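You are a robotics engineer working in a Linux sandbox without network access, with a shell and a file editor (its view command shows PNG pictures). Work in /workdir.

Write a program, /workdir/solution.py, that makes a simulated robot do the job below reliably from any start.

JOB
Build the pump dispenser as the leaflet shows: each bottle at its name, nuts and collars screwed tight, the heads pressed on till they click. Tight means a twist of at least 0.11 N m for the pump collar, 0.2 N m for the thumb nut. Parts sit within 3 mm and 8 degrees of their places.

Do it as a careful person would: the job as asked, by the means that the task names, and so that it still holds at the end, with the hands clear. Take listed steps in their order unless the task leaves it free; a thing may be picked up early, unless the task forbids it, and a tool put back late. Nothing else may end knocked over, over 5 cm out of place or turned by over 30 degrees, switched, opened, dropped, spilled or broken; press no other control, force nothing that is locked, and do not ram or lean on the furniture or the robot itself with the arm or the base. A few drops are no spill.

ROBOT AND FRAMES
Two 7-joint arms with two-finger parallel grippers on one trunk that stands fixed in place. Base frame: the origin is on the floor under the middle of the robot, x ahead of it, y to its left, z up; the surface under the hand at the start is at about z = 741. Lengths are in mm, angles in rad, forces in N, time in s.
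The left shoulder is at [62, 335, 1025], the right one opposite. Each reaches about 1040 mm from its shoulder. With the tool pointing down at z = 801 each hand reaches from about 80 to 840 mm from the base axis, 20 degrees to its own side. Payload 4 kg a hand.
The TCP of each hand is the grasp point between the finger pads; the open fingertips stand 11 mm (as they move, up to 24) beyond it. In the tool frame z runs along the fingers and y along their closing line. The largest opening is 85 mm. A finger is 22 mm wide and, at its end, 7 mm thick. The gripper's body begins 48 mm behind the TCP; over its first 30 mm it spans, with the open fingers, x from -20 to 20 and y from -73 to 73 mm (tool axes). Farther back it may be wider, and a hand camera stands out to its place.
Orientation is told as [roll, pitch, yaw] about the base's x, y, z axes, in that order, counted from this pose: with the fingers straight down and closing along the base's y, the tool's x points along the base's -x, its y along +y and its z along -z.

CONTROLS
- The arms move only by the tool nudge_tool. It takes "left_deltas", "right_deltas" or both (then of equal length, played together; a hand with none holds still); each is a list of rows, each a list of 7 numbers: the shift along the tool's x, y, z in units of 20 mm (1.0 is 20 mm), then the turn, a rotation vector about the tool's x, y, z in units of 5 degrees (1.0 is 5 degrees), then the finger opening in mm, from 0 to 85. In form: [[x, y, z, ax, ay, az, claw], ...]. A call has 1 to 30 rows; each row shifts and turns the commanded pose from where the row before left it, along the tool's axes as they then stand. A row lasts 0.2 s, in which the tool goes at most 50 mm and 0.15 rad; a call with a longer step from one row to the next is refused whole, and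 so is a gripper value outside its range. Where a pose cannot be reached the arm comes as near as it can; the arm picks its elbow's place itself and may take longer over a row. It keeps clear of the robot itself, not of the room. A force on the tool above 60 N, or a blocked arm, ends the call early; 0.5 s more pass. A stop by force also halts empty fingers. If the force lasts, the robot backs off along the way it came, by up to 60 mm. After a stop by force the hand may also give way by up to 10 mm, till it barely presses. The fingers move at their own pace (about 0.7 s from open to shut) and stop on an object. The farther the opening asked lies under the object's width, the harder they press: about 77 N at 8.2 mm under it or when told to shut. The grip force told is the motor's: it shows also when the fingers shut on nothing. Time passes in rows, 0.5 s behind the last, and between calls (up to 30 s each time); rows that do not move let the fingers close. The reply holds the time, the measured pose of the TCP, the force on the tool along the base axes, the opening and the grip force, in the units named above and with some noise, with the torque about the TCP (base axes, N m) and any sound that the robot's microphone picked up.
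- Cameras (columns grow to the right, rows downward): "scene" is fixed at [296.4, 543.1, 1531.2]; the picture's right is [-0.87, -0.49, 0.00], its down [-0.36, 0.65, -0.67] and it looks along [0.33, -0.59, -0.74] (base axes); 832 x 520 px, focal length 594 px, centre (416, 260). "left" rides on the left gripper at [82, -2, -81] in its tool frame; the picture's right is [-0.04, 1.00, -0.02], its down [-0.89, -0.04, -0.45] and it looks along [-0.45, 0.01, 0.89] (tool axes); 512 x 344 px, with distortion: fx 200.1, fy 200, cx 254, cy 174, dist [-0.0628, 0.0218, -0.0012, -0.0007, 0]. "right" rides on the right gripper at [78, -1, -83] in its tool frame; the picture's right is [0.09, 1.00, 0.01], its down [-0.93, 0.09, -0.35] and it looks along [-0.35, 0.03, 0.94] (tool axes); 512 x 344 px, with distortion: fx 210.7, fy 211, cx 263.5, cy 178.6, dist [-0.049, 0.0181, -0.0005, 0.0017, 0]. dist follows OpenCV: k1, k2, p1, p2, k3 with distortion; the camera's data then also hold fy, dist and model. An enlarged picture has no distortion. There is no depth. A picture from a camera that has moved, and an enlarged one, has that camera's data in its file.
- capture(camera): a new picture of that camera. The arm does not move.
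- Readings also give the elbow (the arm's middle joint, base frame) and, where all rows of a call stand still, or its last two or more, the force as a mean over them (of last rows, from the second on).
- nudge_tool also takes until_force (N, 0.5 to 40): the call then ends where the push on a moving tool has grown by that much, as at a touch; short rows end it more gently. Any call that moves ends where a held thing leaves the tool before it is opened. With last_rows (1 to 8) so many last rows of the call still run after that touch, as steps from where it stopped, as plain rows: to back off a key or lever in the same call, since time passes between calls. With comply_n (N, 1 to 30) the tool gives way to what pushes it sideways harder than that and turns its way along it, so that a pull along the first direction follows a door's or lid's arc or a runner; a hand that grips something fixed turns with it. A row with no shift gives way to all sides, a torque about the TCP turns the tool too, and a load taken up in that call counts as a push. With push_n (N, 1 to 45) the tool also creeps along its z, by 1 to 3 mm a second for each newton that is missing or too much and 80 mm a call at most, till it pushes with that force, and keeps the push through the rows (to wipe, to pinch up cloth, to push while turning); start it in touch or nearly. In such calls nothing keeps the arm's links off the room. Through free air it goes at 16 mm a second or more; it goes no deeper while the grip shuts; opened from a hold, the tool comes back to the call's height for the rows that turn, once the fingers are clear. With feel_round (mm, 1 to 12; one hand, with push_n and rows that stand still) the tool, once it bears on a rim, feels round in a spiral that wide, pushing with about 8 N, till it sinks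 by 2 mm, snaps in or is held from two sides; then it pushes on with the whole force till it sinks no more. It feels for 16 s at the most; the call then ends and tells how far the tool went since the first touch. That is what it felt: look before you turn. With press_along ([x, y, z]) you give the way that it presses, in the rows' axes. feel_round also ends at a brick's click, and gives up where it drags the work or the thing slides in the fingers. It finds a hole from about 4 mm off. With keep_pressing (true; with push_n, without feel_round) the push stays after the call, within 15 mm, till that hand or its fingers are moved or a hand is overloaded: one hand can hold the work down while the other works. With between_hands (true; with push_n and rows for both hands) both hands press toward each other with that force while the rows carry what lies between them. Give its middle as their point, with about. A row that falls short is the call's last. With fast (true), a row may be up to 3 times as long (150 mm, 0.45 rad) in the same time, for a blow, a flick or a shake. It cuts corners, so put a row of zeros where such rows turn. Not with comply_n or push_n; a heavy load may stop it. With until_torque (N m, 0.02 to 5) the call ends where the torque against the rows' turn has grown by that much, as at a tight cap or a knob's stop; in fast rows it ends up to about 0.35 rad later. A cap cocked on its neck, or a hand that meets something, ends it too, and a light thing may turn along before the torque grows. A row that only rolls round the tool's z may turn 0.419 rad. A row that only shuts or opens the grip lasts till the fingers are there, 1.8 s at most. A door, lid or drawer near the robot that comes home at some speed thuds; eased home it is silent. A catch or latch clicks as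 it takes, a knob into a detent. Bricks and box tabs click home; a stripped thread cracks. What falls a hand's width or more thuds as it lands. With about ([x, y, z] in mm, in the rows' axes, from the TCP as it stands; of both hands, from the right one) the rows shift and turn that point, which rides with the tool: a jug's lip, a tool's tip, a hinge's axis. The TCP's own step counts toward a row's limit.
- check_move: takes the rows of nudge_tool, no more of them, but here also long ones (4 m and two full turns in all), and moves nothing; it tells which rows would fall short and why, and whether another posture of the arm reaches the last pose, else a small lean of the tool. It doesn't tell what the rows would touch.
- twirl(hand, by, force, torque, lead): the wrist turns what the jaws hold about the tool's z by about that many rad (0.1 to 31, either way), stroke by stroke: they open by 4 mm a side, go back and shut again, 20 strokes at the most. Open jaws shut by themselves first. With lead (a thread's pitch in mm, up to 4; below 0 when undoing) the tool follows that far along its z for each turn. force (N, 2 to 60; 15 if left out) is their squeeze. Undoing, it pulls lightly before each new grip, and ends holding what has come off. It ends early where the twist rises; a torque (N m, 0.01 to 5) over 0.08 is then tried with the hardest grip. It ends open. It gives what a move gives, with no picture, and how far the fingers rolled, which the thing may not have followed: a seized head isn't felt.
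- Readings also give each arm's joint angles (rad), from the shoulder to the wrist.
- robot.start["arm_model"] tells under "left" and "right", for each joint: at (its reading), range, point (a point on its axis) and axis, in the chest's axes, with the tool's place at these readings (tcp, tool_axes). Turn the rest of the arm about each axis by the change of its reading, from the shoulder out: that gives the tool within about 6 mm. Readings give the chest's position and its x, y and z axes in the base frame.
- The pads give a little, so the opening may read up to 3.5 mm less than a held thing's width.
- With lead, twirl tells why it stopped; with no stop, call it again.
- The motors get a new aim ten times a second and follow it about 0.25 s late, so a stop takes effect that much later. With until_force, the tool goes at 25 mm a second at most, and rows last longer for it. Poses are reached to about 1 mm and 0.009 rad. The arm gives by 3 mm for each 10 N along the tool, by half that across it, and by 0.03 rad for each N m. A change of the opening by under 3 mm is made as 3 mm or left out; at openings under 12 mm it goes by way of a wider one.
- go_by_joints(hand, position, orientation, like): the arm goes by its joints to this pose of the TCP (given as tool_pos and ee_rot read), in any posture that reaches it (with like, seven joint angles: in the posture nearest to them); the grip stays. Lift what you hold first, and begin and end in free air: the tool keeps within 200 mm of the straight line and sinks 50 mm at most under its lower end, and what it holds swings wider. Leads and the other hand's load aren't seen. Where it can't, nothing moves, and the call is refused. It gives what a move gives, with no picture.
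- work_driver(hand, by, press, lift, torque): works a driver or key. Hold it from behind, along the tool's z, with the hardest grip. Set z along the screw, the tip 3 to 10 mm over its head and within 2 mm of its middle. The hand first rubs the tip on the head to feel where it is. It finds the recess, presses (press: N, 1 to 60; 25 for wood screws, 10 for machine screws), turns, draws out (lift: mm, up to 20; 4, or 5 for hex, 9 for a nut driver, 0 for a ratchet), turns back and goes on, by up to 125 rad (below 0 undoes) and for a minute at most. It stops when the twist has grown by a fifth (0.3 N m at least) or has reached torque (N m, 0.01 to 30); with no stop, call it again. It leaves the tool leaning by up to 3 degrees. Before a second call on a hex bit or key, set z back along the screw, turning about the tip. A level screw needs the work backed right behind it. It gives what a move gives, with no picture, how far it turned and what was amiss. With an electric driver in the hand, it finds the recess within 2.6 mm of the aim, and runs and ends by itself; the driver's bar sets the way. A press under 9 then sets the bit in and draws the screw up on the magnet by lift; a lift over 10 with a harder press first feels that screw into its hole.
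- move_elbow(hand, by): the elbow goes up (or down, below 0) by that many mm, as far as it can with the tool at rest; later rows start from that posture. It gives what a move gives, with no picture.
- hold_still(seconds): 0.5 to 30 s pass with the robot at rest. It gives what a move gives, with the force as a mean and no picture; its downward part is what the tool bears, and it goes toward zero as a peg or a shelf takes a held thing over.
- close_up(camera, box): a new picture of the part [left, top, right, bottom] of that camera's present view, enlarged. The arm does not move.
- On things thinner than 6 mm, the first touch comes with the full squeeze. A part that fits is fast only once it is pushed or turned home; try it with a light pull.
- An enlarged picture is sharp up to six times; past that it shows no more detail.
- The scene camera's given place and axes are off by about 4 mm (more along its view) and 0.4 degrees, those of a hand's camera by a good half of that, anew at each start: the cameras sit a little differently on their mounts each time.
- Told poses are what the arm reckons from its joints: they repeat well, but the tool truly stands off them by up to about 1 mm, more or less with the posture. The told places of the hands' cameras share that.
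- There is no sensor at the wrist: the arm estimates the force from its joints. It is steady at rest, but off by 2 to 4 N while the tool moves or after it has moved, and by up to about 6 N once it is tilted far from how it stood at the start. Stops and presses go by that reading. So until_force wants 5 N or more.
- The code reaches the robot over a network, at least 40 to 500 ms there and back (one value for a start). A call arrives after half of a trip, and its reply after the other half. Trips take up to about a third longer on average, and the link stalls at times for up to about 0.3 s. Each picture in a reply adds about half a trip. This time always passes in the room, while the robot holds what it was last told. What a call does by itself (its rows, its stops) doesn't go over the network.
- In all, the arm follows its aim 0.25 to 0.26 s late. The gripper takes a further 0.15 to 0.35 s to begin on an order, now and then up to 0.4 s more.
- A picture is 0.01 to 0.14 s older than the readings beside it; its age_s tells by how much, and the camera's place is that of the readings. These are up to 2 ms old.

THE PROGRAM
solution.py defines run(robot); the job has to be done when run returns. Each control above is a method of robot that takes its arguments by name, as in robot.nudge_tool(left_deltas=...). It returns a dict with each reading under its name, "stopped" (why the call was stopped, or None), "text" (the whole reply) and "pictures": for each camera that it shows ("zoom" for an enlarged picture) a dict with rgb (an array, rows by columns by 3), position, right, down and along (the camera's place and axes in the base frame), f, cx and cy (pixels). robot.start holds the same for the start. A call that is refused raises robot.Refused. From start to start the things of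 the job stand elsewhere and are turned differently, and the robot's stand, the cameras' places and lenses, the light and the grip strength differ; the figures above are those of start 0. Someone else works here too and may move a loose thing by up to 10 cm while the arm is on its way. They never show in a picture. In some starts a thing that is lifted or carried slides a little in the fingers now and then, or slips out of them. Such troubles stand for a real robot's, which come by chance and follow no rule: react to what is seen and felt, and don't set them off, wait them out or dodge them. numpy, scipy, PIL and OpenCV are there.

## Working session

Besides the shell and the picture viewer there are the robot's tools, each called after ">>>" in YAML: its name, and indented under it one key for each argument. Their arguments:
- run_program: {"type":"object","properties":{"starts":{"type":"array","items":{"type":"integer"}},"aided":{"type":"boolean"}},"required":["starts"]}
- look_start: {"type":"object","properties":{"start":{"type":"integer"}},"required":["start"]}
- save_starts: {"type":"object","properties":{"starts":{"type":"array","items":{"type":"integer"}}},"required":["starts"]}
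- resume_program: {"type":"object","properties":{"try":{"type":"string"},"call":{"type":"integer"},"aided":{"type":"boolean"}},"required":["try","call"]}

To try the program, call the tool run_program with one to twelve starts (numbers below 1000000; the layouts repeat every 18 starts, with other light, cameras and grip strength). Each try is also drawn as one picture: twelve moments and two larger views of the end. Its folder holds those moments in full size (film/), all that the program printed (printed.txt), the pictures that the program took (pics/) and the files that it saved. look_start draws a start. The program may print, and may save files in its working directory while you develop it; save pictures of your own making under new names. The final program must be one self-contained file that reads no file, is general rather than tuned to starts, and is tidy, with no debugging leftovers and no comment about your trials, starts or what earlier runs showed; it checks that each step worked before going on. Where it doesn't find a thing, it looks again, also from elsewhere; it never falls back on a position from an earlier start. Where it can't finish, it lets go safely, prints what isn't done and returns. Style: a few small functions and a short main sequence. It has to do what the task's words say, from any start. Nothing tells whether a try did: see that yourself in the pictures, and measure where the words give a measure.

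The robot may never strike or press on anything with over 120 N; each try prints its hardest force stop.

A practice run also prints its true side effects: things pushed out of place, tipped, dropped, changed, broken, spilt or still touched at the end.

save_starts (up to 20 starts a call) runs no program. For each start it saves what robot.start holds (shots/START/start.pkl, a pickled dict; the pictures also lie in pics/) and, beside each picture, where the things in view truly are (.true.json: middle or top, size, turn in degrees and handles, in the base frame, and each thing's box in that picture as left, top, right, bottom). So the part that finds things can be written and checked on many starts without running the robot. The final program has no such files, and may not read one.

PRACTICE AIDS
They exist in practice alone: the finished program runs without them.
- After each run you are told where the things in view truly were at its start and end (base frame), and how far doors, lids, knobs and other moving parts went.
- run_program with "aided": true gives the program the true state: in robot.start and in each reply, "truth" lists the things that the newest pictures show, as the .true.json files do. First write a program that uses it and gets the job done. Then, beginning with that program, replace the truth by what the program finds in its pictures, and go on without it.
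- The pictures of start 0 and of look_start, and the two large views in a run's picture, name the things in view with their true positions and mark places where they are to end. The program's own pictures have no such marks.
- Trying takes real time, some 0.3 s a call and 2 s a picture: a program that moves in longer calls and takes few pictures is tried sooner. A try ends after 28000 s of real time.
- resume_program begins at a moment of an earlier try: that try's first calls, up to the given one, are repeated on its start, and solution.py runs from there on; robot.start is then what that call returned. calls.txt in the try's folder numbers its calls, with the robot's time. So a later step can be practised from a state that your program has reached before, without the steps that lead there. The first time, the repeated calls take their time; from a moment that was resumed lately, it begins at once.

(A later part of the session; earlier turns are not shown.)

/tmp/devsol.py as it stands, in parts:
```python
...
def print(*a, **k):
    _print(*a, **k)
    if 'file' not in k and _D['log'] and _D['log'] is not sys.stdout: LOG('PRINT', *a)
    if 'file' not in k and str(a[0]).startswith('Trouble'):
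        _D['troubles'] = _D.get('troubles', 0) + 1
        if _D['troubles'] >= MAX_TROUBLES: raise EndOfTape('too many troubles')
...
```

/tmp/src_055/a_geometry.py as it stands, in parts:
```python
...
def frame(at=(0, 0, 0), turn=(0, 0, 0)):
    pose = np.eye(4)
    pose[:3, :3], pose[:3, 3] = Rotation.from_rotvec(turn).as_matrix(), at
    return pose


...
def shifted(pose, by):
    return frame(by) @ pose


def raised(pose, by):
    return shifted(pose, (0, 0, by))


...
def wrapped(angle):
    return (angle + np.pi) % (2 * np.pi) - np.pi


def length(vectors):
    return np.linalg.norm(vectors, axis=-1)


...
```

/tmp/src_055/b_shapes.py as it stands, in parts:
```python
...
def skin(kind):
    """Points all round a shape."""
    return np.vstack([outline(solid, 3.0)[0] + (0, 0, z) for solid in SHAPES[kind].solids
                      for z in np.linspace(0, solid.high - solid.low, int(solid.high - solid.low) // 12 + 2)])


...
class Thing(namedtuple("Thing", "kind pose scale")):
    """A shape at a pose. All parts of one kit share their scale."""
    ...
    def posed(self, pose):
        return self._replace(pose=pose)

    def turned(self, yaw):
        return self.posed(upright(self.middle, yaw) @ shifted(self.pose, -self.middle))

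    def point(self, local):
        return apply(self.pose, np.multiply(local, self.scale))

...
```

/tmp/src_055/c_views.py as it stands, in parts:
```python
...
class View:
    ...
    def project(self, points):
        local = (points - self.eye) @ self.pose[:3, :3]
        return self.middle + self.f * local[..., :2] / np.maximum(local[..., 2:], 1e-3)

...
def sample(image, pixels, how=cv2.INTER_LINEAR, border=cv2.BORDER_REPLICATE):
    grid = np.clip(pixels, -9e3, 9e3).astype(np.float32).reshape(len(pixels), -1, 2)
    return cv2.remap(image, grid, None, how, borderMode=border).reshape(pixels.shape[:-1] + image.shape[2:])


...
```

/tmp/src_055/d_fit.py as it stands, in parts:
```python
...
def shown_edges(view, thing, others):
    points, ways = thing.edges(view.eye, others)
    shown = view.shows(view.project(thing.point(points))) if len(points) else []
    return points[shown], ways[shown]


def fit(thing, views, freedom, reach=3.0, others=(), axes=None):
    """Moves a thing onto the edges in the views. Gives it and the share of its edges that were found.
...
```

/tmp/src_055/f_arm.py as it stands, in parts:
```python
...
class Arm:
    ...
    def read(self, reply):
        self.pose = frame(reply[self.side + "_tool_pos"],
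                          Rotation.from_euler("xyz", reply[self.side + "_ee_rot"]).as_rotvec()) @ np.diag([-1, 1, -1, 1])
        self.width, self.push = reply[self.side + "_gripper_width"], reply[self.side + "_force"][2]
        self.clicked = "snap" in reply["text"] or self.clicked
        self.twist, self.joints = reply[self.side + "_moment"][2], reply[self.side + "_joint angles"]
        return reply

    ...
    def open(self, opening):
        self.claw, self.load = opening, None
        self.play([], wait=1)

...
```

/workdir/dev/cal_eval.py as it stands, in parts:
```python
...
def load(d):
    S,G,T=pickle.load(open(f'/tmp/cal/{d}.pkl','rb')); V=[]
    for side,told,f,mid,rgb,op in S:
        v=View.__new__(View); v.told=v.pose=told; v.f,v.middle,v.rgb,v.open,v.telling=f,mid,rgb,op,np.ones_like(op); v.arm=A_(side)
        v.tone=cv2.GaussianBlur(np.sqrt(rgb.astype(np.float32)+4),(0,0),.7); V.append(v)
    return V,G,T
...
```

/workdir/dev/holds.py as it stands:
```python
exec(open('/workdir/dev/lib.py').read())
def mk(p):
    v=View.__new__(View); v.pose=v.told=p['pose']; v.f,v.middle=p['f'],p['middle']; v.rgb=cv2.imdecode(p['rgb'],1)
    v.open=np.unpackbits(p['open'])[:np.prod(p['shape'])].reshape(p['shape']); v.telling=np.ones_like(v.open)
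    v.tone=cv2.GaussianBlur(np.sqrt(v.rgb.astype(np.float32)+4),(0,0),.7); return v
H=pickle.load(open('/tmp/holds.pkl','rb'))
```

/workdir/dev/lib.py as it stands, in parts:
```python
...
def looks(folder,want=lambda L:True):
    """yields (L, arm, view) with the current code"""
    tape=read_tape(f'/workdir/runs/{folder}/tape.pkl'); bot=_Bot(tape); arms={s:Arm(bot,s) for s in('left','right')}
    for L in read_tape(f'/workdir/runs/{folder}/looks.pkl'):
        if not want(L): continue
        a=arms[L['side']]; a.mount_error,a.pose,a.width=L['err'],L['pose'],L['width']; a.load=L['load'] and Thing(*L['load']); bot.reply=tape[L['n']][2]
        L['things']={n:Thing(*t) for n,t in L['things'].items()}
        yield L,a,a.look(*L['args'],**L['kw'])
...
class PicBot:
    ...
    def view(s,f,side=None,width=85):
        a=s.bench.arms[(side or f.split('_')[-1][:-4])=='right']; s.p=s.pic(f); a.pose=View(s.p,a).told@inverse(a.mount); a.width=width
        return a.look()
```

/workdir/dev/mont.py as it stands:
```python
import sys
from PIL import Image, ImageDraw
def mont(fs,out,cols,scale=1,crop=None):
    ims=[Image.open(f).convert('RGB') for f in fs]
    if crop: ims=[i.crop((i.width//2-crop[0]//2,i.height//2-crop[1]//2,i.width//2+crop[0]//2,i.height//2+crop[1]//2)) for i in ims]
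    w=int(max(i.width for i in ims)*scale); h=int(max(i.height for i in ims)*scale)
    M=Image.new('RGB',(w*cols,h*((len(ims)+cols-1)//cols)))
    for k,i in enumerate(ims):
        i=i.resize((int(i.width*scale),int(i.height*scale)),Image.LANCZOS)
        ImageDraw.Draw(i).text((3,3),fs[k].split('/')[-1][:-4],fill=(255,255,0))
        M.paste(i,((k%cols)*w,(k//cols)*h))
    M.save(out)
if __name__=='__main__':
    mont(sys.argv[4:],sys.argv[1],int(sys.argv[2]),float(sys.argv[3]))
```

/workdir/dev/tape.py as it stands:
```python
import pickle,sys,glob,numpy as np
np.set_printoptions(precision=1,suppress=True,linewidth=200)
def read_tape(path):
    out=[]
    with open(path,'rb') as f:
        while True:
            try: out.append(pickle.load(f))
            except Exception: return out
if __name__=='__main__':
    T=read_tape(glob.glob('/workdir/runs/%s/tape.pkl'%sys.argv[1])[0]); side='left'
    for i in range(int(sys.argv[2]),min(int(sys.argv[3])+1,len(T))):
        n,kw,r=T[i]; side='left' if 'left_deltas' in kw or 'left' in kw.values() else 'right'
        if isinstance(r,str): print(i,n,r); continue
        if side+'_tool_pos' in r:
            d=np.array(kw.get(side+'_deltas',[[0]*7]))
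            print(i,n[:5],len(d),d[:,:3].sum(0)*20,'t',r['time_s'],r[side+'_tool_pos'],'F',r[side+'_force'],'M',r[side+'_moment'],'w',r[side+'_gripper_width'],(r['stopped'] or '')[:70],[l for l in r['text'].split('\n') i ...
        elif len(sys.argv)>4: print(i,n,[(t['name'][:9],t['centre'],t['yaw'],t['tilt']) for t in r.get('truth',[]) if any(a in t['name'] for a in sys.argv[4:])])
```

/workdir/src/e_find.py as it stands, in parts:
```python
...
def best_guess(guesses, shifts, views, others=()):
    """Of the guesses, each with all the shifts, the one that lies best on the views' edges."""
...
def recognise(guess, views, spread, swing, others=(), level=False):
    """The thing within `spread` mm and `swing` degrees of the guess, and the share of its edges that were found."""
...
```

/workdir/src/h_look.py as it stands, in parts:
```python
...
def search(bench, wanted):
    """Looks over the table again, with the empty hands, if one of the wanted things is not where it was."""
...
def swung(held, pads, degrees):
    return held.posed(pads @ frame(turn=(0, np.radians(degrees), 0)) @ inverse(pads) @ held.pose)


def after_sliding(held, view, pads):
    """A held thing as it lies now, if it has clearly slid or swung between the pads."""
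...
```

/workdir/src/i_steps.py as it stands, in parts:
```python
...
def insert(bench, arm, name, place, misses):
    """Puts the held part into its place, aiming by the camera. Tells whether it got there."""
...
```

```bash
cd /workdir && for s in 1013 1022; do echo == $s; grep -E "CORRUPT|HOLD|feel |round|Trouble|DONE|GAVE|SET_|PICK|nudges|TRUTH| ! " runs/059_start$s/log.txt | sed -E 's/  */ /g' | cut -c1-170; done
```

```text
== 1013
 0 0.0 ! UNFOLD left [0.08, 0.552, -0.565, 1.246, 0.288, 1.421, 2.522]
 21 43.1 ! UNFOLD right [-0.576, 0.185, -0.188, 1.707, 0.035, 1.255, 0.382]
 47 123.1 feel False off [-0.7 -0.5 -0.4] push -0.9
 56 136.8 PICK_UP bottle 1 left side60 tilt15
 60 145.0 feel False off [ 0.4 -0.1 -0.4] push 1.7
 66 151.7 CORRUPT bottle 1 yaw 6.9 swing 0.9 [-1.7 -0. -1.1]
 68 157.2 HOLD 0 foot error [-13.9 -23.1 0.6] turn [-10.3 6.9 6.9]
 73 163.4 feel True off [ 0.6 0.6 18.2] push 1.0
 78 168.3 nudges [+4 z886.7 F5] [+4 z886.8 F10] [-3 z886.8 F5]
 80 170.1 HOLD 1 foot error [ -9.4 -24.5 0.4] turn [-11.5 4.5 2.9]
 85 176.3 feel True off [ 0.6 0.8 17.6] push 1.5
 90 181.6 nudges [+4 z886.3 F5] [+4 z886.3 F9] [-3 z886.2 F5]
 92 183.4 HOLD 2 foot error [ -7.6 -23.3 -0. ] turn [-10.7 3.7 3.5]
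 95 187.1 feel True off [-0.2 0.3 18.1] push 1.4
 98 206.5 nudges [+4 z886.9 F7] [+4 z886.6 F11]
 98 206.5 round ['the left tool went since the first touch: [-7.5, -0.4, -3.2]']
 101 209.4 nudges [-3 z883.5 F5]
 101 209.4 SET_DOWN left
 103 214.8 HOLD 0 foot error [ -7.5 -23.1 -0.2] turn [-10.9 3.8 3.3]
 106 219.8 feel False off [-0. -0.6 0.8] push 3.5
 108 222.3 PRINT Trouble: the bottle 1 does not go into its place
 155 367.1 PICK_UP bottle 1 left side15 tilt22
 159 404.0 feel False off [ 1. -0.4 0. ] push -1.1
 166 415.1 HOLD 0 foot error [ 0.5 0.2 -0. ] turn [ 0.1 -0. -0. ]
 169 419.1 feel False off [ 0.2 -0.7 4.9] push 6.8
 173 423.9 DONE bottle 1
 173 423.9 PICK_UP bottle 2 left side120 tilt30
 177 431.0 feel False off [ 0.5 0.3 -0.1] push 0.2
 183 437.9 CORRUPT bottle 2 yaw 8.8 swing 0.2 [-2. 0. 0.4]
 185 445.2 HOLD 0 foot error [ 3. -4.3 -2.4] turn [-2.2 -1.1 8.8]
 190 451.2 feel True off [ 0. -0.8 18.9] push 1.9
 195 456.1 nudges [+4 z887.6 F6] [+4 z887.5 F11] [-3 z887.5 F8]
 197 457.9 HOLD 1 foot error [-3. 1.3 -2.8] turn [ 0.6 1.7 -1.7]
 201 463.6 feel False off [0.5 0.2 2.7] push 5.4
 205 468.4 DONE bottle 2
 205 468.4 PICK_UP bottle 3 left side-120 tilt30
 209 476.1 feel False off [ 0.6 -0.2 -0.1] push -0.1
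 215 483.0 CORRUPT bottle 3 yaw -4.7 swing 2.4 [-0.6 -0. 1. ]
 217 489.4 HOLD 0 foot error [1.2 1.7 0.4] turn [ 0.9 -0.6 -4.7]
 222 495.3 feel True off [ 0.2 0.7 20.7] push 3.3
 227 500.2 nudges [+4 z887.8 F6] [+4 z887.8 F10] [-3 z887.8 F6]
 229 502.1 HOLD 1 foot error [ 1.2 -2.4 0.3] turn [-0.9 -0.6 1.4]
 234 508.6 feel False off [ 0.4 -0.2 5.2] push 5.6
 238 513.4 DONE bottle 3
 238 513.4 PICK_UP bar 1 right side0 tilt0
 243 527.2 feel False off [-0.1 -0. 0.4] push 1.6
 249 535.2 HOLD 0 foot error [0.4 0.1 0. ] turn [-0. 0.1 0. ]
 254 544.4 feel True off [0.8 0.7 5.9] push -0.3
 258 548.8 DONE bar 1
 258 548.8 PICK_UP pump 1 right side75 tilt15
 262 556.8 feel False off [ 0.7 -0.5 -0.4] push 1.7
 268 565.1 CORRUPT pump 1 yaw 0.0 swing -3.1 [ 3.2 -0. 3.2]
 269 569.9 HOLD 0 foot error [-0.7 -2.5 -2.2] turn [-3. 0.8 -0. ]
 273 578.5 feel False off [0.8 0.3 1.7] push 2.6
 277 582.9 DONE pump 1
 277 582.9 PICK_UP pump 2 right side75 tilt7
 281 590.4 feel False off [ 0.8 -0.4 0.2] push 1.9
 287 598.7 CORRUPT pump 2 yaw 0.0 swing 13.0 [-1.3 0. -1.5]
 288 603.2 HOLD 0 foot error [ 6.6 24.2 4.8] turn [12.5 -3.4 -0. ]
 292 610.6 feel True off [ 0.1 -0.2 36.9] push 1.2
 297 616.9 nudges [+4 z927.8 F6] [+4 z927.5 F11] [-3 z927.3 F6]
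 298 619.0 HOLD 1 foot error [ 5. 18.5 3.5] turn [ 9.6 -2.6 -0. ]
 303 627.2 feel True off [ 0.1 0.9 37. ] push 1.6
 306 638.7 nudges [+4 z927.9 F5] [+4 z927.5 F9]
 306 638.7 round ['the right tool went since the first touch: [-9.7, 1.2, -18.3]']
 306 638.7 ! nudge_tool stopped in row 2 (right hand): it sank and bears again, or is held from two sides; the commanded pose is now the measured one []
 309 644.0 HOLD 2 foot error [ 8.2 29.9 6.3] turn [15.4 -4.2 -0. ]
 310 644.0 TRUTH dip tube pump [605.0, -105.0, 946.0] yaw -108.0 tilt 25
 312 645.9 ! nudge_tool None ['right hand out of reach, approached as far as the arm can: row 4 (row 4: joint 6 at its end (1 is at the shoul']
 313 646.6 ! nudge_tool None ['right hand out of reach, approached as far as the arm can: row 1 (row 1: joint 6 at its end (1 is at the shoul']
 314 647.4 ! nudge_tool None ['right hand out of reach, approached as far as the arm can: row 1 (row 1: joint 6 at its end (1 is at the shoul']
 314 647.4 PRINT Trouble: the right hand does not get to where it should
 314 647.4 SET_DOWN right
 315 650.8 ! nudge_tool None ['right hand out of reach, approached as far as the arm can: row 12 (row 12: joint 6 at its end (1 is at the sho']
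 315 650.8 PRINT Trouble: the right hand does not get to where it should
 315 650.8 SET_DOWN right
 316 651.6 ! nudge_tool None ['right hand out of reach, approached as far as the arm can: row 1 (row 1: joint 6 at its end (1 is at the shoul']
 316 651.6 PRINT Trouble: the right hand does not get to where it should
 316 651.6 SET_DOWN right
 317 652.4 ! nudge_tool None ['right hand out of reach, approached as far as the arm can: row 1 (row 1: joint 6 at its end (1 is at the shoul']
 317 652.4 PRINT Trouble: the right hand does not get to where it should
 317 652.4 SET_DOWN right
 318 653.2 ! nudge_tool None ['right hand out of reach, approached as far as the arm can: row 1 (row 1: joint 6 at its end (1 is at the shoul']
 318 653.2 PRINT Trouble: the right hand does not get to where it should
 318 653.2 SET_DOWN right
 319 654.0 ! nudge_tool None ['right hand out of reach, approached as far as the arm can: row 1 (row 1: joint 6 at its end (1 is at the shoul']
 319 654.0 PRINT Trouble: the right hand does not get to where it should
 319 654.0 SET_DOWN right
 320 654.8 ! nudge_tool None ['right hand out of reach, approached as far as the arm can: row 1 (row 1: joint 6 at its end (1 is at the shoul']
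 320 654.8 PRINT Trouble: the right hand does not get to where it should
== 1022
 0 0.0 ! UNFOLD left [0.391, 0.651, -0.34, 0.874, 0.206, 1.642, 2.492]
 21 44.6 ! UNFOLD right [0.152, 0.195, 0.695, 1.731, -0.133, 1.265, 0.578]
 42 83.5 PICK_UP head 1 right side120 tilt0
 46 122.0 feel False off [-0.1 0.6 -0.8] push 1.5
 52 128.2 CORRUPT head 1 yaw 0.0 swing -3.7 [-0.4 0. 1.8]
 52 128.2 SET_DOWN right
 54 131.9 HOLD 0 foot error [ 0.8 -1.4 -1.7] turn [-3.2 -1.8 0. ]
 57 136.4 feel False off [-0.4 -0. 1. ] push 5.0
 64 152.9 feel False off [ 0.4 -0. -0.5] push 1.6
 74 170.2 PICK_UP bottle 1 left side45 tilt22
 78 177.4 feel False off [ 0.5 0.1 -0.4] push 0.8
 83 182.9 CORRUPT bottle 1 yaw -3.9 swing -2.4 [ 0.3 0. -1.3]
 85 186.4 HOLD 0 foot error [-0.1 1. -0.6] turn [ 0.1 0. -3.8]
 90 192.4 feel True off [-0.1 -0.1 17.3] push 0.4
 95 197.5 nudges [+4 z876.5 F4] [+4 z876.5 F10] [-3 z876.5 F6]
 97 199.3 HOLD 1 foot error [-0.4 0.8 -0.6] turn [-0. 0.4 -0.5]
 102 206.1 feel True off [0.3 0. 5.2] push 1.1
 106 210.6 DONE bottle 1
 106 210.6 PICK_UP bottle 2 left side-120 tilt22
 110 217.8 feel False off [-0.3 0.4 -0.7] push 0.7
 116 224.5 CORRUPT bottle 2 yaw -6.6 swing -2.0 [ 1.8 -0. -0.9]
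 118 231.2 HOLD 0 foot error [-0.2 -0.1 2.1] turn [ 0.3 -0. -6.5]
 123 237.2 feel True off [ 0.4 0.1 20.7] push 1.3
 128 242.3 nudges [+4 z877.5 F6] [+4 z877.5 F10] [-3 z877.5 F7]
 130 244.1 HOLD 1 foot error [ 1.3 -1.2 2.1] turn [-0.2 -0.6 0.1]
 133 248.6 feel True off [ 0.4 -0.3 7.1] push 1.2
 137 253.0 DONE bottle 2
 137 253.0 PICK_UP bottle 3 left side45 tilt15
 142 266.1 feel False off [-0.6 0.9 -0.5] push 2.1
 148 272.5 CORRUPT bottle 3 yaw -7.2 swing -0.4 [ 0.8 -0. -0.8]
 152 287.0 HOLD 0 foot error [-1. -1.9 0.5] turn [-1.2 0.6 -7. ]
 156 291.8 feel True off [-0.5 0.1 19.7] push 1.9
 161 296.9 nudges [+4 z877.0 F6] [+4 z876.9 F10] [-3 z876.9 F7]
 163 298.8 HOLD 1 foot error [ 0.1 -0.1 0.5] turn [-0.1 -0.2 -0.9]
 168 305.7 feel True off [ 0. -0.5 6. ] push 0.8
 172 310.2 DONE bottle 3
 172 310.2 PICK_UP bar 1 right side0 tilt0
 177 324.8 feel False off [ 0.7 1. -0.6] push -0.8
 183 332.5 ! nudge_tool stopped in row 3 (right hand): the held thing left the tool; the commanded pose is now the measured one []
 183 332.5 PRINT Trouble: the bar is no longer held
 235 473.8 PICK_UP bar 1 right side0 tilt7
 241 510.1 feel False off [ 0.6 -0.3 -0.4] push 1.1
 249 521.1 HOLD 0 foot error [ 0.1 1.1 -0.4] turn [0.2 0.2 0.1]
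 254 530.3 feel True off [0.4 0.1 6.6] push 1.2
 258 534.8 DONE bar 1
 258 534.8 PICK_UP pump 1 right side-90 tilt15
 262 543.9 feel False off [0.2 0.4 0.1] push 0.8
 266 549.8 CORRUPT pump 1 yaw 0.0 swing -3.0 [-2.9 -0. -2. ]
 267 554.9 HOLD 0 foot error [-0. 9.1 1.3] turn [ 3. 0. -0.]
 273 561.4 feel True off [ 0.3 -0.4 96.9] push 1.0
 278 566.6 nudges [+4 z978.8 F5] [+4 z978.8 F10] [-3 z978.8 F7]
 279 568.5 HOLD 1 foot error [-0.1 14.9 1.8] turn [ 6. 0. -0.]
 285 575.8 feel True off [-0.6 0.5 80.6] push -0.3
 290 581.2 nudges [+4 z962.4 F4] [+4 z962.4 F9] [-3 z962.3 F6]
 291 583.1 HOLD 2 foot error [-0. 3.3 1. ] turn [-0. -0. 0.]
 297 593.8 feel False off [-0.1 -0.2 4.8] push 6.3
 301 598.7 DONE pump 1
 301 598.7 PICK_UP pump 2 right side75 tilt7
 305 607.3 feel False off [0.5 0. 0.4] push -0.9
 311 615.8 CORRUPT pump 2 yaw 0.0 swing 13.0 [-2.3 0. -0.3]
 312 620.7 HOLD 0 foot error [ 5.9 21.8 3.2] turn [12.5 -3.4 -0. ]
 316 627.6 feel True off [-0.8 -0.6 33.5] push 1.2
 321 633.9 nudges [+4 z914.6 F6] [+4 z914.5 F10] [-3 z914.7 F6]
 322 635.9 HOLD 1 foot error [ 4.4 16.4 2.1] turn [ 9.7 -2.6 -0. ]
 326 642.9 feel True off [-0.9 0.2 33.4] push 3.3
 328 660.8 nudges [+4 z915.2 F8]
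 328 660.8 round ['the right tool went since the first touch: [-3.2, -9.8, -14.4]']
 328 660.8 ! nudge_tool stopped in row 2 (right hand): it sank and bears again, or is held from two sides; the commanded pose is now the measured one []
 331 666.1 HOLD 2 foot error [ 7.4 27.2 4.6] turn [15.4 -4.2 -0. ]
 335 673.6 feel True off [-0.3 0.2 28.4] push 1.3
 341 691.5 nudges [+4 z905.9 F2] [+4 z904.8 F5] [+4 z901.1 F5] [+4 z897.7 F8] [+4 z897.5 F12]
 341 691.5 round ['the right tool went since the first touch: [-9.1, 3.2, -6.7]']
 341 691.5 ! nudge_tool stopped in row 2 (right hand): it sank and bears again, or is held from two sides; the commanded pose is now the measured one []
 342 692.7 ! nudge_tool None ['heard: thud']
 345 695.9 TRUTH dip tube pump [568.0, -114.0, 745.0] yaw -79.0 tilt 93
 345 695.9 PRINT Trouble: the pump 2 is not where it was
 393 818.8 PICK_UP pump 2 left side0 tilt53
 398 858.9 feel False off [ 0.4 0.1 -0. ] push 2.1
 406 875.0 HOLD 0 foot error [-0. 0. -0.] turn [ 0. -0. -0.]
 411 884.6 feel True off [-1.1 -1.1 5.8] push 2.1
 415 889.1 DONE pump 2
 415 889.1 PICK_UP pump 3 right side-165 tilt7
 420 901.6 feel False off [ 0.4 -0.3 -0.1] push 0.0
 426 909.8 CORRUPT pump 3 yaw 0.0 swing -6.0 [-3.5 0. -0.3]
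 427 913.4 HOLD 0 foot error [14.5 3.9 0.4] turn [ 1.6 -5.8 0. ]
 432 919.4 feel True off [ 0.1 0.1 79.2] push 1.2
 437 925.1 nudges [+4 z961.8 F6] [+4 z961.8 F11] [-3 z961.8 F8]
 438 926.9 HOLD 1 foot error [20.1 5.4 1.3] turn [ 2.3 -8.7 0.1]
 442 934.8 feel True off [ 4.3 1.3 19.3] push 2.3
 445 944.2 nudges [+4 z901.2 F5] [+4 z901.1 F10]
 445 944.2 round ['the right tool went since the first touch: [5.5, 7.1, -17.0]']
 445 944.2 ! nudge_tool stopped in row 2 (right hand): it sank and bears again, or is held from two sides; the commanded pose is now the measured one []
 449 948.9 TRUTH dip tube pump [723.0, -129.0, 745.0] yaw -93.0 tilt 94
 449 948.9 DONE pump 3
```

```bash
cd /workdir && sed -n '/^ 438/,$p' runs/059_start1022/log.txt | cut -c1-170; grep -h -A1 -E "^ *[0-9]+ .*feel" runs/059_start10*/log.txt | grep "see pump" ; python3 - <<'EOF'
import sys; sys.path.insert(0,'dev')
from tape import read_tape
T=read_tape('runs/059_start1013/tape.pkl')
for i in (288,298,306,309,312,313,314,315,316):
    n,k,r=T[i]; print(i,n,r.get('right_tool_pos'),r.get('right_ee_rot'),r.get('right_joint angles'),r.get('right_elbow'))
print(T[315][2]['text']); print(T[0][2]['arm_model']['right']['joints'] if 'joints' in T[0][2]['arm_model']['right'] else T[0][2]['arm_model']['right'].keys())
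EOF
ls runs/059_start1022/dbg | tail -12; python3 dev/mont.py /tmp/a.png 2 0.8 runs/059_start1022/dbg/0449_see_pump.jpg runs/059_start1022/dbg/0415_see_pump.jpg runs/059_start1022/dbg/0345_see_pump.jpg runs/059_start1013/dbg/0068_slid_bottle.jpg
```

```text
 438  926.9 HOLD 1 foot error [20.1  5.4  1.3] turn [ 2.3 -8.7  0.1]
 439  926.9    see bar@[ 649.5 -100.6  833.8] y101.2 l0.0 moved [-0.4  1.1  0. ] -0.2 share 0.98
 440  926.9    see bottle@[ 661.  -157.   744.8] y-78.1 l0.0 moved [ 0.6 -0.9  0. ] 0.4 share 0.98
 442  934.8    feel True off [ 4.3  1.3 19.3] push 2.3
 445  944.2    nudges [+4 z901.2 F5] [+4 z901.1 F10]
 445  944.2    round ['the right tool went since the first touch: [5.5, 7.1, -17.0]']
 445  944.2    ! nudge_tool stopped in row 2 (right hand): it sank and bears again, or is held from two sides; the commanded pose is now the measured one []
 449  948.9 TRUTH dip tube pump [723.0, -129.0, 745.0] yaw -93.0 tilt 94
 449  948.9    see pump@[ 664.4 -156.9  766.5] y176.2 l0.0 moved [-8.2 -8.9  0. ] 0.0 share 0.47
 449  948.9 DONE pump 3
 449  948.9 PARK
 449  948.9 WITHDRAW
 452  954.8 END real 973
 277  582.9    see pump@[648.1 -27.6 769.7] y-55.1 l0.0 moved [-1.9 -0.8  0. ] 0.0 share 0.97
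 301  598.7    see pump@[639.1 -45.9 766.5] y116.5 l0.0 moved [1.8 1.2 0. ] 0.0 share 0.79
 415  889.1    see pump@[ 651.1 -101.4  766.5] y26.4 l0.0 moved [-0.3  0.5  0. ] 0.0 share 0.78
288 nudge_tool [623.1, -99.0, 1006.6] [-0.005, -0.092, -2.799] [0.363, 0.88, -0.066, 0.623, 0.04, 1.731, -0.063] [365.0, -220.0, 1293.3]
298 nudge_tool [623.8, -99.9, 1006.5] [-0.005, -0.098, -2.8] [0.363, 0.888, -0.063, 0.609, 0.038, 1.744, -0.059] [367.2, -219.1, 1291.1]
306 nudge_tool [644.8, -86.3, 909.1] [0.002, -0.005, -2.793] [0.37, 0.897, -0.061, 0.895, 0.051, 1.354, -0.072] [368.0, -216.1, 1287.0]
309 nudge_tool [623.8, -99.0, 1007.2] [0.005, -0.046, -2.802] [0.368, 0.827, -0.058, 0.724, 0.045, 1.635, -0.066] [350.9, -224.0, 1310.1]
312 nudge_tool [649.0, -88.7, 1003.2] [-0.002, -0.127, -2.792] [0.382, 1.121, -0.044, 0.122, 0.033, 2.026, -0.04] [413.0, -193.9, 1207.9]
313 nudge_tool [649.2, -88.9, 1003.0] [-0.002, -0.127, -2.792] [0.38, 1.121, -0.044, 0.124, 0.035, 2.026, -0.04] [413.0, -193.9, 1207.9]
314 nudge_tool [649.2, -88.9, 1003.2] [-0.002, -0.127, -2.792] [0.38, 1.119, -0.044, 0.124, 0.035, 2.026, -0.04] [413.1, -194.0, 1209.0]
315 nudge_tool [682.2, -371.9, 1018.4] [0.003, -0.148, 3.087] [-0.066, 1.094, 0.01, 0.131, -0.005, 2.065, 0.017] [433.1, -359.9, 1218.0]
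316 nudge_tool [685.3, -371.5, 1014.5] [-0.002, -0.141, 3.089] [-0.068, 1.089, 0.009, 0.154, -0.007, 2.04, 0.016] [432.0, -360.1, 1220.0]
time_s: 650.8
left_tool_pos: [401.1, 480.6, 1028.8]
left_ee_rot: [0.007, 0.003, 3.142]
left_force: [1.8, -0.8, -0.1]
left_moment: [0.14, 0.25, -0.06]
left_gripper_width: 40.0
left_grip_force: 0.0
left_joint angles: [-0.752, 0.202, -0.398, 1.709, 0.075, 1.246, 0.34]
left_elbow: [116.1, 390.0, 1437.0]
right_tool_pos: [682.2, -371.9, 1018.4]
right_ee_rot: [0.003, -0.148, 3.087]
right_force: [-0.1, 2.0, 0.7]
right_moment: [-0.21, -0.09, 0.1]
right_gripper_width: 12.0
right_grip_force: 80.5
right_joint angles: [-0.066, 1.094, 0.01, 0.131, -0.005, 2.065, 0.017]
right_elbow: [433.1, -359.9, 1218.0]
right hand out of reach, approached as far as the arm can: row 12 (row 12: joint 6 at its end (1 is at the shoulder); short by 12.0 mm and 0.0 rad)
right joints allow a turn about the tool's z of: [2.967, -2.967]
chest position: [0.2, 0.0, 1024.9]
chest axes: [[1.0, 0.0, 0.0], [0.0, 1.0, 0.0], [0.0, 0.0, 1.0]]
dict_keys(['at', 'range', 'point', 'axis', 'slides', 'tcp', 'tool_axes'])
0333_see_bottle.jpg
0345_see_pump.jpg
0396_see_pump.jpg
0407_see_bar.jpg
0408_see_bottle.jpg
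0415_see_pump.jpg
0418_see_pump.jpg
0428_see_bar.jpg
0429_see_bottle.jpg
0439_see_bar.jpg
0440_see_bottle.jpg
0449_see_pump.jpg
```

View /tmp/a.png

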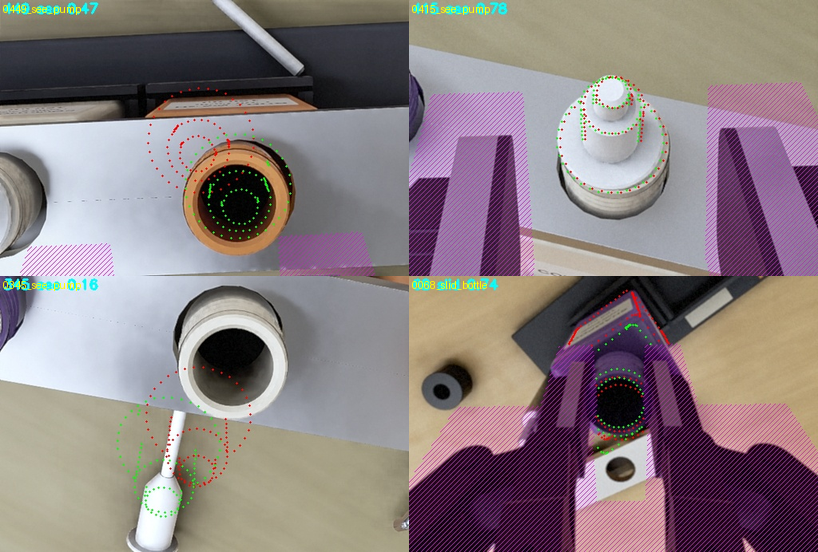

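```bash
cd /workdir && python3 - <<'EOF'
import glob,re
import numpy as np
S={}
for f in glob.glob('runs/0[345]*/log.txt'):
    L=open(f).read().split('\n'); 
    for i,l in enumerate(L[:-1]):
        m=re.search(r'see (\w+)@.*moved \[(.*)\] .*share (\S+)',l)
        if m and ('FIT_PART' in L[i+1] or 'DONE' in L[i+1]) and int(f[5:8])>=39: S.setdefault(m[1],[]).append((float(m[3]),f[5:-8],l.split()[0],m[2]))
for k,v in S.items(): v.sort(); print(k,len(v),np.percentile([x[0] for x in v],(5,50)),v[:7])
EOF
cat > /tmp/k2.py <<'EOF'
exec(open('/workdir/dev/holds.py').read())
rng=np.random.default_rng(int(sys.argv[1])); R=[]
def err(t,true): return np.r_[length((t.at-true.at)[:2]),abs(np.degrees(wrapped(t.yaw-true.yaw)))]
def fix(seen,bottle,view):
    sight = seen.at - view.eye
    return seen.posed(shifted(seen.pose, sight * (bottle.at - seen.at)[2] / sight[2]))
for h in H:
    true=Thing(*h['held'])
    if true.kind!='bottle' or h['off'][2]>10 or h['retry']: continue
    v=mk(h['view']); pads=h['pose']@frame((0,0,10)); true=after_sliding(true,v,pads); held=true
    if int(sys.argv[1]):
        held=swung(true.turned(np.radians(rng.uniform(-10,10))),pads,rng.uniform(-3,3)); held=held.posed(shifted(held.pose,pads[:3,:3]@(rng.uniform(-3,3,3)*(1,0,1))))
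    N=lambda t:len(shown_edges(v,t,())[0])
    kept,ks=fit(held,[v],(0.5,0.5,0.5,0.3,0.5,0.3,0),1.2,axes=pads)
    guess = best_guess([swung(held, pads, swing) for swing in range(-9, 10)], np.mgrid[-5:6, -1:2, -3:6].reshape(3, -1).T @ pads[:3, :3].T, [v])
    C=[fit(start.turned(yaw), [v], (3, 2, 3, 0.4, 3, 3, 0), 2, axes=pads) for start in (held, guess) for yaw in np.radians((0, -4, 4, -8, 8))]
    R.append(dict(id=(h['d'],h['n']),tilt=np.degrees(np.arcsin(h['pose'][2,0])),old=err(after_sliding(held,v,pads),true),kept=np.r_[ks,N(kept),err(kept,true)],C=np.array([np.r_[s,N(t),err(fix(t,held,v),true),err(t,true)] for t,s in C])))
pickle.dump(R,open('/tmp/k2_%s.pkl'%sys.argv[1],'wb'))
EOF
time (python3 /tmp/k2.py 0 & python3 /tmp/k2.py 1; wait)
```

```text
stand 55 [0.747 0.84 ] [(0.55, '053_start1020', '53', '-0.7  0.4  0. '), (0.64, '053_start1022', '88', '0.4 0.2 0. '), (0.74, '052_start1000', '57', '0.7 0.9 0. '), (0.75, '053_start1017', '57', ' 0.1  0.  -0. '), (0.76, '039_start43', '55', '-0.4 -0.2  0. '), (0.76, '040_start49', '56', '0.7 0.9 0. '), (0.76, '054_start1020', '54', '-0.1  0.3  0. ')]
bottle 165 [0.742 0.85 ] [(0.43, '053_start1013', '164', '-5.8 -7.8  0. '), (0.69, '039_start43', '115', ' 0.6 -0.2  0. '), (0.69, '053_start1012', '96', '0.2 0.8 0. '), (0.73, '053_start1022', '144', '1.7 1.4 0. '), (0.74, '039_start30', '98', '-0.2 -0.3 -0. '), (0.74, '040_start50', '112', '-0.5  0.7  0. '), (0.74, '043_start57', '116', '-0.   0.3  0. ')]
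bar 49 [0.62 0.84] [(0.46, '053_start1017', '138', '-1.2 -0.2  0. '), (0.54, '054_start1020', '271', ' 0.  -0.2  0. '), (0.6, '046_start1006', '138', '-0.6 -0.7  0. '), (0.65, '054_start1001', '198', '-0.2  0.6  0. '), (0.66, '039_start42', '167', '-0.5 -0.5  0. '), (0.66, '042_start55', '139', ' 0.8 -1.7  0. '), (0.68, '053_start1016', '137', ' 0.4 -0.7  0. ')]
pump 137 [0.58 0.79] [(0.45, '040_start50', '297', ' 4.2 -1.6  0. '), (0.45, '043_start57', '306', '2.1 2.1 0. '), (0.45, '054_start1001', '584', '-1.7 -5.5  0. '), (0.47, '059_start1022', '449', '-8.2 -8.9  0. '), (0.53, '042_start54', '330', '1.5 1.5 0. '), (0.56, '039_start33', '324', '-0.1  0.   0. '), (0.58, '039_start33', '345', '1.4 1.2 0. ')]
head 89 [0.68 0.79] [(0.5, '040_start49', '547', '-2.5  4.4  0. '), (0.61, '040_start50', '550', '-2.8  0.   0. '), (0.65, '043_start74', '540', '2.1 1.1 0. '), (0.66, '043_start56', '630', '-1.5  1.6  0. '), (0.68, '039_start42', '550', '-0.7  1.3  0. '), (0.68, '052_start1000', '1863', '-0.4  0.3  0. '), (0.69, '039_start43', '563', '-0.7 -0.1  0. ')]
nut 88 [0.7835 0.9   ] [(0.69, '042_start56', '205', '-1.1  2.3  0. '), (0.7, '043_start56', '267', '0.9 1.8 0. '), (0.76, '039_start43', '193', '-0.3  1.2  0. '), (0.78, '043_start57', '220', '-0.7  0.5  0. '), (0.78, '053_start1020', '444', ' 0.1 -0.8  0. '), (0.79, '053_start1018', '335', '0.1 2.3 0. '), (0.8, '053_start1022', '360', '-1.7  4.6  0. ')]
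collar 128 [0.5635 0.82  ] [(0.52, '043_start58', '405', '-0.5 -1.1  0. '), (0.54, '040_start49', '475', '-0.9 -2.6  0. '), (0.54, '043_start57', '442', '-0.3  0.   0. '), (0.54, '043_start74', '473', '0.7 0.2 0. '), (0.54, '053_start1021', '486', '-1.8 -4.9  0. '), (0.55, '053_start1014', '373', '-0.4  0.6  0. '), (0.56, '043_start57', '394', '-0.2  0.   0. ')]
real	0m36.282s
user	1m6.552s
sys	0m2.250s
```

```bash
cd /workdir && cat > /tmp/p1.py <<'EOF'
exec(open('/workdir/dev/lib.py').read())
R=[]
for d in sys.argv[1:]:
    def want(L):
        if not L['args'] or L['kw']: return False
        for n in L['seats']:
            if n[:4] in('pump','bott') and 'bar 1' in L['seats'] and length(Thing(*L['things'][n]).face-L['args'][0])<.01: L['name']=n; return True
    for L,a,v in looks(d,want):
        n=L['name']; T=L['things']; k=n.split()[1]; bot=T['bottle '+k]
        oth=[t for m,t in T.items() if m in ('stand',*L['seats']) and m not in ('bottle '+k,'pump '+k)]
        pump=T['pump '+k] if n[0]=='p' else Thing('pump',raised(bot.pose,23*bot.scale),bot.scale)
        p,ps=recognise(pump,[v],8,10,oth+[bot],level=True); b,bs=recognise(bot,[v],8,10,oth,level=True)
        print(d,L['n'],n,'pump %.2f bottle %.2f'%(ps,bs),flush=True)
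EOF
(python3 /tmp/p1.py 040_start50 043_start57 059_start1022 042_start54 053_start1020 > /tmp/p1a.txt & python3 /tmp/p1.py 054_start1001 039_start33 053_start1013 053_start1014 > /tmp/p1b.txt; wait); cat /tmp/p1?.txt | awk '{print $3, $6-$8, $6, $8}' | sort -k1,1 -k2,2n | awk '{printf "%s %s(%s/%s); ", substr($1,1,1),$2,$3,$4}'
python3 - <<'EOF'
import pickle,numpy as np
ok=lambda e:(e[0]<2.5)&(e[1]<2.5)
for s in '01':
    R=pickle.load(open(f'/tmp/k2_{s}.pkl','rb')); print('\nseed',s,len(R),'old ok',sum(ok(r['old']) for r in R),'old gross',sum(r['old'][0]>10 for r in R))
    for c in (0,.3,.5,None):
        sup=lambda x:(x[...,0]-c)*x[...,1] if c is not None else x[...,0]*100
        out=[]
        for m in (-999,0,5,10,15,20,30):
            n=0;g=0
            for r in R:
                b=r['C'][sup(r['C']).argmax()]; e=b[2:4] if sup(b)>sup(r['kept'])+m else r['kept'][2:4]; n+=ok(e); g+=e[0]>10
            out.append((m,int(n),int(g)))
        print(c,out)
print([int(r['kept'][1]) for r in R])
EOF
```

```text
b -0.65(0.35/1.00); b -0.64(0.35/0.99); b -0.63(0.36/0.99); b -0.62(0.38/1.00); b -0.6(0.36/0.96); b -0.59(0.40/0.99); b -0.58(0.38/0.96); b -0.58(0.40/0.98); b -0.58(0.42/1.00); b -0.57(0.43/1.00); b -0.57(0.43/1.00); b -0.56(0.44/1.00); b -0.55(0.40/0.95); b -0.55(0.44/0.99); b -0.54(0.44/0.98); b -0.54(0.45/0.99); b -0.53(0.45/0.98); b -0.53(0.47/1.00); b -0.51(0.49/1.00); b -0.5(0.41/0.91); b -0.5(0.50/1.00); b -0.49(0.50/0.99); b -0.49(0.51/1.00); b -0.48(0.38/0.86); b -0.47(0.50/0.97); b -0.47(0.52/0.99); b -0.44(0.47/0.91); b -0.44(0.51/0.95); b -0.44(0.56/1.00); b -0.42(0.58/1.00); b -0.41(0.59/1.00); b -0.39(0.52/0.91); b 0(0.00/0.00); b 0(0.00/0.00); p -0.26(0.45/0.71); p -0.26(0.45/0.71); p -0.2(0.53/0.73); p -0.19(0.56/0.75); p -0.17(0.45/0.62); p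 -0.14(0.56/0.70); p -0.14(0.58/0.72); p -0.13(0.65/0.78); p -0.12(0.16/0.28); p -0.11(0.70/0.81); p -0.09(0.47/0.56); p -0.01(0.74/0.75); p -0.01(0.79/0.80); p 0.01(0.72/0.71); p 0.01(0.80/0.79); p 0.02(0.63/0.61); p 0.03(0.62/0.59); p 0.03(0.77/0.74); p 0.04(0.63/0.59); p 0.04(0.76/0.72); p 0.06(0.76/0.70); p 0.07(0.78/0.71); p 0.08(0.77/0.69); p 0.08(0.79/0.71); p 0.08(0.81/0.73); p 0.09(0.71/0.62); p 0.09(0.77/0.68); p 0.09(0.77/0.68); p 0.09(0.85/0.76); p 0.1(0.80/0.70); p 0.11(0.81/0.70); p 0.12(0.80/0.68); p 0.14(0.78/0.64); p 0.15(0.80/0.65); p 0.15(0.88/0.73); p 0.16(0.75/0.59); p 0.16(0.80/0.64); p 0.18(0.86/0.68); p 0.19(0.77/0.58); p 0.2(0.83/0.63); p 0.22(0.87/0.65); p 0.23(0.97/0.74); p 0.24(0.78/0.54); p 0.24(0.79/0.55); p 0.25(0.88/0.63); p 0.26(0.82/0.56); p 0.3(0.80/0.50); p 0.3(0.81/0.51); p 0.33(0.96/0.63); p 0.34(0.91/0.57); p 0.35(0.85/0.50); p 0.35(0.92/0.57); p 0.36(0.89/0.53); p 0.38(0.87/0.49); 
seed 0 86 old ok 86 old gross 0
0 [(-999, 82, 0), (0, 82, 0), (5, 83, 0), (10, 85, 0), (15, 85, 0), (20, 85, 0), (30, 86, 0)]
0.3 [(-999, 82, 0), (0, 82, 0), (5, 85, 0), (10, 85, 0), (15, 85, 0), (20, 86, 0), (30, 86, 0)]
0.5 [(-999, 84, 0), (0, 84, 0), (5, 84, 0), (10, 85, 0), (15, 86, 0), (20, 86, 0), (30, 86, 0)]
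None [(-999, 83, 0), (0, 83, 0), (5, 85, 0), (10, 85, 0), (15, 86, 0), (20, 86, 0), (30, 86, 0)]

seed 1 86 old ok 26 old gross 1
0 [(-999, 76, 1), (0, 76, 1), (5, 76, 1), (10, 76, 1), (15, 76, 1), (20, 76, 1), (30, 73, 1)]
0.3 [(-999, 80, 1), (0, 80, 1), (5, 80, 1), (10, 80, 1), (15, 80, 1), (20, 80, 1), (30, 80, 1)]
0.5 [(-999, 80, 1), (0, 80, 1), (5, 80, 1), (10, 80, 1), (15, 80, 1), (20, 80, 1), (30, 79, 1)]
None [(-999, 79, 1), (0, 79, 1), (5, 79, 1), (10, 79, 1), (15, 79, 1), (20, 74, 1), (30, 50, 1)]
[184, 150, 182, 140, 177, 147, 131, 109, 167, 139, 142, 148, 150, 147, 144, 167, 144, 130, 180, 151, 187, 185, 152, 151, 166, 129, 130, 104, 142, 143, 180, 149, 147, 154, 83, 168, 145, 146, 142, 139, 158, 137, 165, 145, 148, 146, 147, 167, 138, 136, 151, 167, 166, 173, 144, 159, 134, 149, 151, 106, 146, 133, 119, 155, 166, 127, 109, 145, 183, 162, 143, 143, 170, 152, 145, 147, 148, 179, 105, 142, 133, 138, 147, 105, 189, 150]
```

```bash
cd /workdir && python3 - <<'EOF'
s=open('/tmp/p1.py').read()
s=s.replace("; b,bs=recognise(bot,[v],8,10,oth,level=True)","; f=lambda P:length(sample(v.tone,v.project(p.point(P)))); A=f(np.outer(np.arange(90,124),(0,0,1))); Bq=f(skin('pump')[skin('pump')[:,2]>97])")
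s=s.replace("'pump %.2f bottle %.2f'%(ps,bs)","'%.2f %.2f %.2f %.1f'%(ps,np.percentile(A,10)/Bq.max(),np.percentile(Bq,10)/Bq.max(),np.percentile(Bq,10))")
open('/tmp/p2.py','w').write(s)
EOF
(python3 /tmp/p2.py 040_start50 043_start57 059_start1022 042_start54 053_start1020 053_start1015 053_start1016 053_start1017 > /tmp/p1a.txt & python3 /tmp/p2.py 054_start1001 039_start33 053_start1013 053_start1014 053_start1018 053_start1019 053_start1021 > /tmp/p1b.txt; wait); cat /tmp/p1?.txt | awk '{print $3, $7, $6, $8, $5}' | sort -k1,1 -k2,2n | awk '{printf "%s %s(%s/%s); ", substr($1,1,1),$2,$3,$4}'
```

```text
b 0.13(0.13/3.7); b 0.14(0.14/3.8); b 0.14(0.14/3.8); b 0.15(0.14/3.8); b 0.15(0.14/4.0); b 0.15(0.14/4.0); b 0.15(0.15/3.7); b 0.15(0.15/3.7); b 0.15(0.15/3.7); b 0.15(0.15/3.7); b 0.15(0.15/3.7); b 0.15(0.15/3.7); b 0.15(0.15/3.8); b 0.15(0.15/3.8); b 0.15(0.15/3.8); b 0.15(0.15/3.8); b 0.15(0.15/3.8); b 0.15(0.15/3.9); b 0.15(0.15/4.0); b 0.15(0.17/3.8); b 0.15(0.18/3.9); b 0.16(0.15/3.9); b 0.16(0.16/3.8); b 0.16(0.16/3.8); b 0.16(0.16/3.8); b 0.16(0.16/3.8); b 0.16(0.17/3.8); b 0.16(0.17/3.9); b 0.17(0.16/3.9); b 0.17(0.16/3.9); b 0.17(0.17/3.7); b 0.17(0.17/3.8); b 0.17(0.17/3.8); b 0.17(0.17/3.8); b 0.17(0.19/3.8); b 0.18(0.17/3.7); b 0.18(0.18/3.8); b 0.18(0.18/3.8); b 0.18(0.18/3.8); b 0.18(0.19/3.9); b 0.19(0.18/3.9); b 0.19(0.18/3.9); b 0.19(0.19/3.7); b 0.19(0.19/3.7); b 0.19(0.19/3.8); b 0.19(0.19/3.8); b 0.19(0.19/3.9); b 0.19(0.20/3.7); b 0.20(0.20/3.7); b 0.20(0.21/3.7); b 0.44(0.65/7.5); b 0.56(0.64/10.5); p 0.17(0.17/3.8); p 0.52(0.86/13.1); p 0.54(0.95/15.0); p 0.57(0.83/13.6); p 0.58(0.86/14.4); p 0.58(0.90/15.3); p 0.59(0.80/16.4); p 0.59(0.81/14.4); p 0.59(0.93/14.2); p 0.60(0.70/13.7); p 0.60(0.81/15.9); p 0.60(0.83/15.5); p 0.61(0.84/15.7); p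 0.61(0.85/14.9); p 0.61(0.85/15.7); p 0.61(0.93/16.4); p 0.61(0.95/16.5); p 0.62(0.73/15.2); p 0.62(0.82/15.3); p 0.62(0.86/15.1); p 0.62(0.86/15.4); p 0.62(0.86/15.7); p 0.62(0.87/15.1); p 0.62(0.90/14.5); p 0.62(0.92/16.5); p 0.62(0.94/14.6); p 0.62(0.94/14.8); p 0.63(0.82/16.4); p 0.63(0.84/16.6); p 0.63(0.84/16.8); p 0.63(0.89/15.1); p 0.63(0.90/15.7); p 0.63(0.92/16.3); p 0.63(0.93/14.6); p 0.64(0.70/13.3); p 0.64(0.83/16.6); p 0.64(0.85/15.3); p 0.64(0.91/14.6); p 0.64(0.92/15.3); p 0.65(0.72/15.4); p 0.65(0.73/14.4); p 0.65(0.83/15.2); p 0.65(0.86/16.5); p 0.65(0.91/16.0); p 0.65(0.93/16.9); p 0.65(0.94/15.6); p 0.66(0.75/13.9); p 0.66(0.79/15.7); p 0.66(0.85/15.0); p 0.66(0.85/16.5); p 0.66(0.85/17.3); p 0.66(0.86/16.7); p 0.66(0.93/16.7); p 0.66(0.93/16.9); p 0.66(0.95/17.0); p 0.67(0.84/17.1); p 0.67(0.85/16.4); p 0.67(0.85/18.0); p 0.67(0.86/17.3); p 0.67(0.92/17.6); p 0.67(0.96/17.0); p 0.67(0.96/17.7); p 0.68(0.73/18.9); p 0.68(0.86/16.7); p 0.68(0.88/17.0); p 0.68(0.94/17.4); p 0.68(0.95/17.5); p 0.68(0.96/17.7); p 0.69(0.71/14.1); p 0.69(0.71/15.4); p 0.69(0.95/17.4); p 0.70(0.72/17.6); p 0.70(0.84/17.6); p 0.71(0.86/17.1); p 0.72(0.76/17.0); p 0.72(0.84/16.9); p 0.72(0.84/18.4); p 0.72(0.85/18.2); p 0.72(0.97/18.0); p 0.73(0.75/18.0); p 0.73(0.82/18.8); p 0.73(0.85/17.7); p 0.73(0.86/18.2); p 0.73(0.95/16.9); p 0.73(0.97/18.6); p 0.74(0.76/17.1); p 0.74(0.80/20.0); p 0.74(0.87/19.2); p 0.75(0.93/18.4); p 0.77(0.97/20.4); p 0.78(0.96/20.8); p 0.79(0.91/18.2); 
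```

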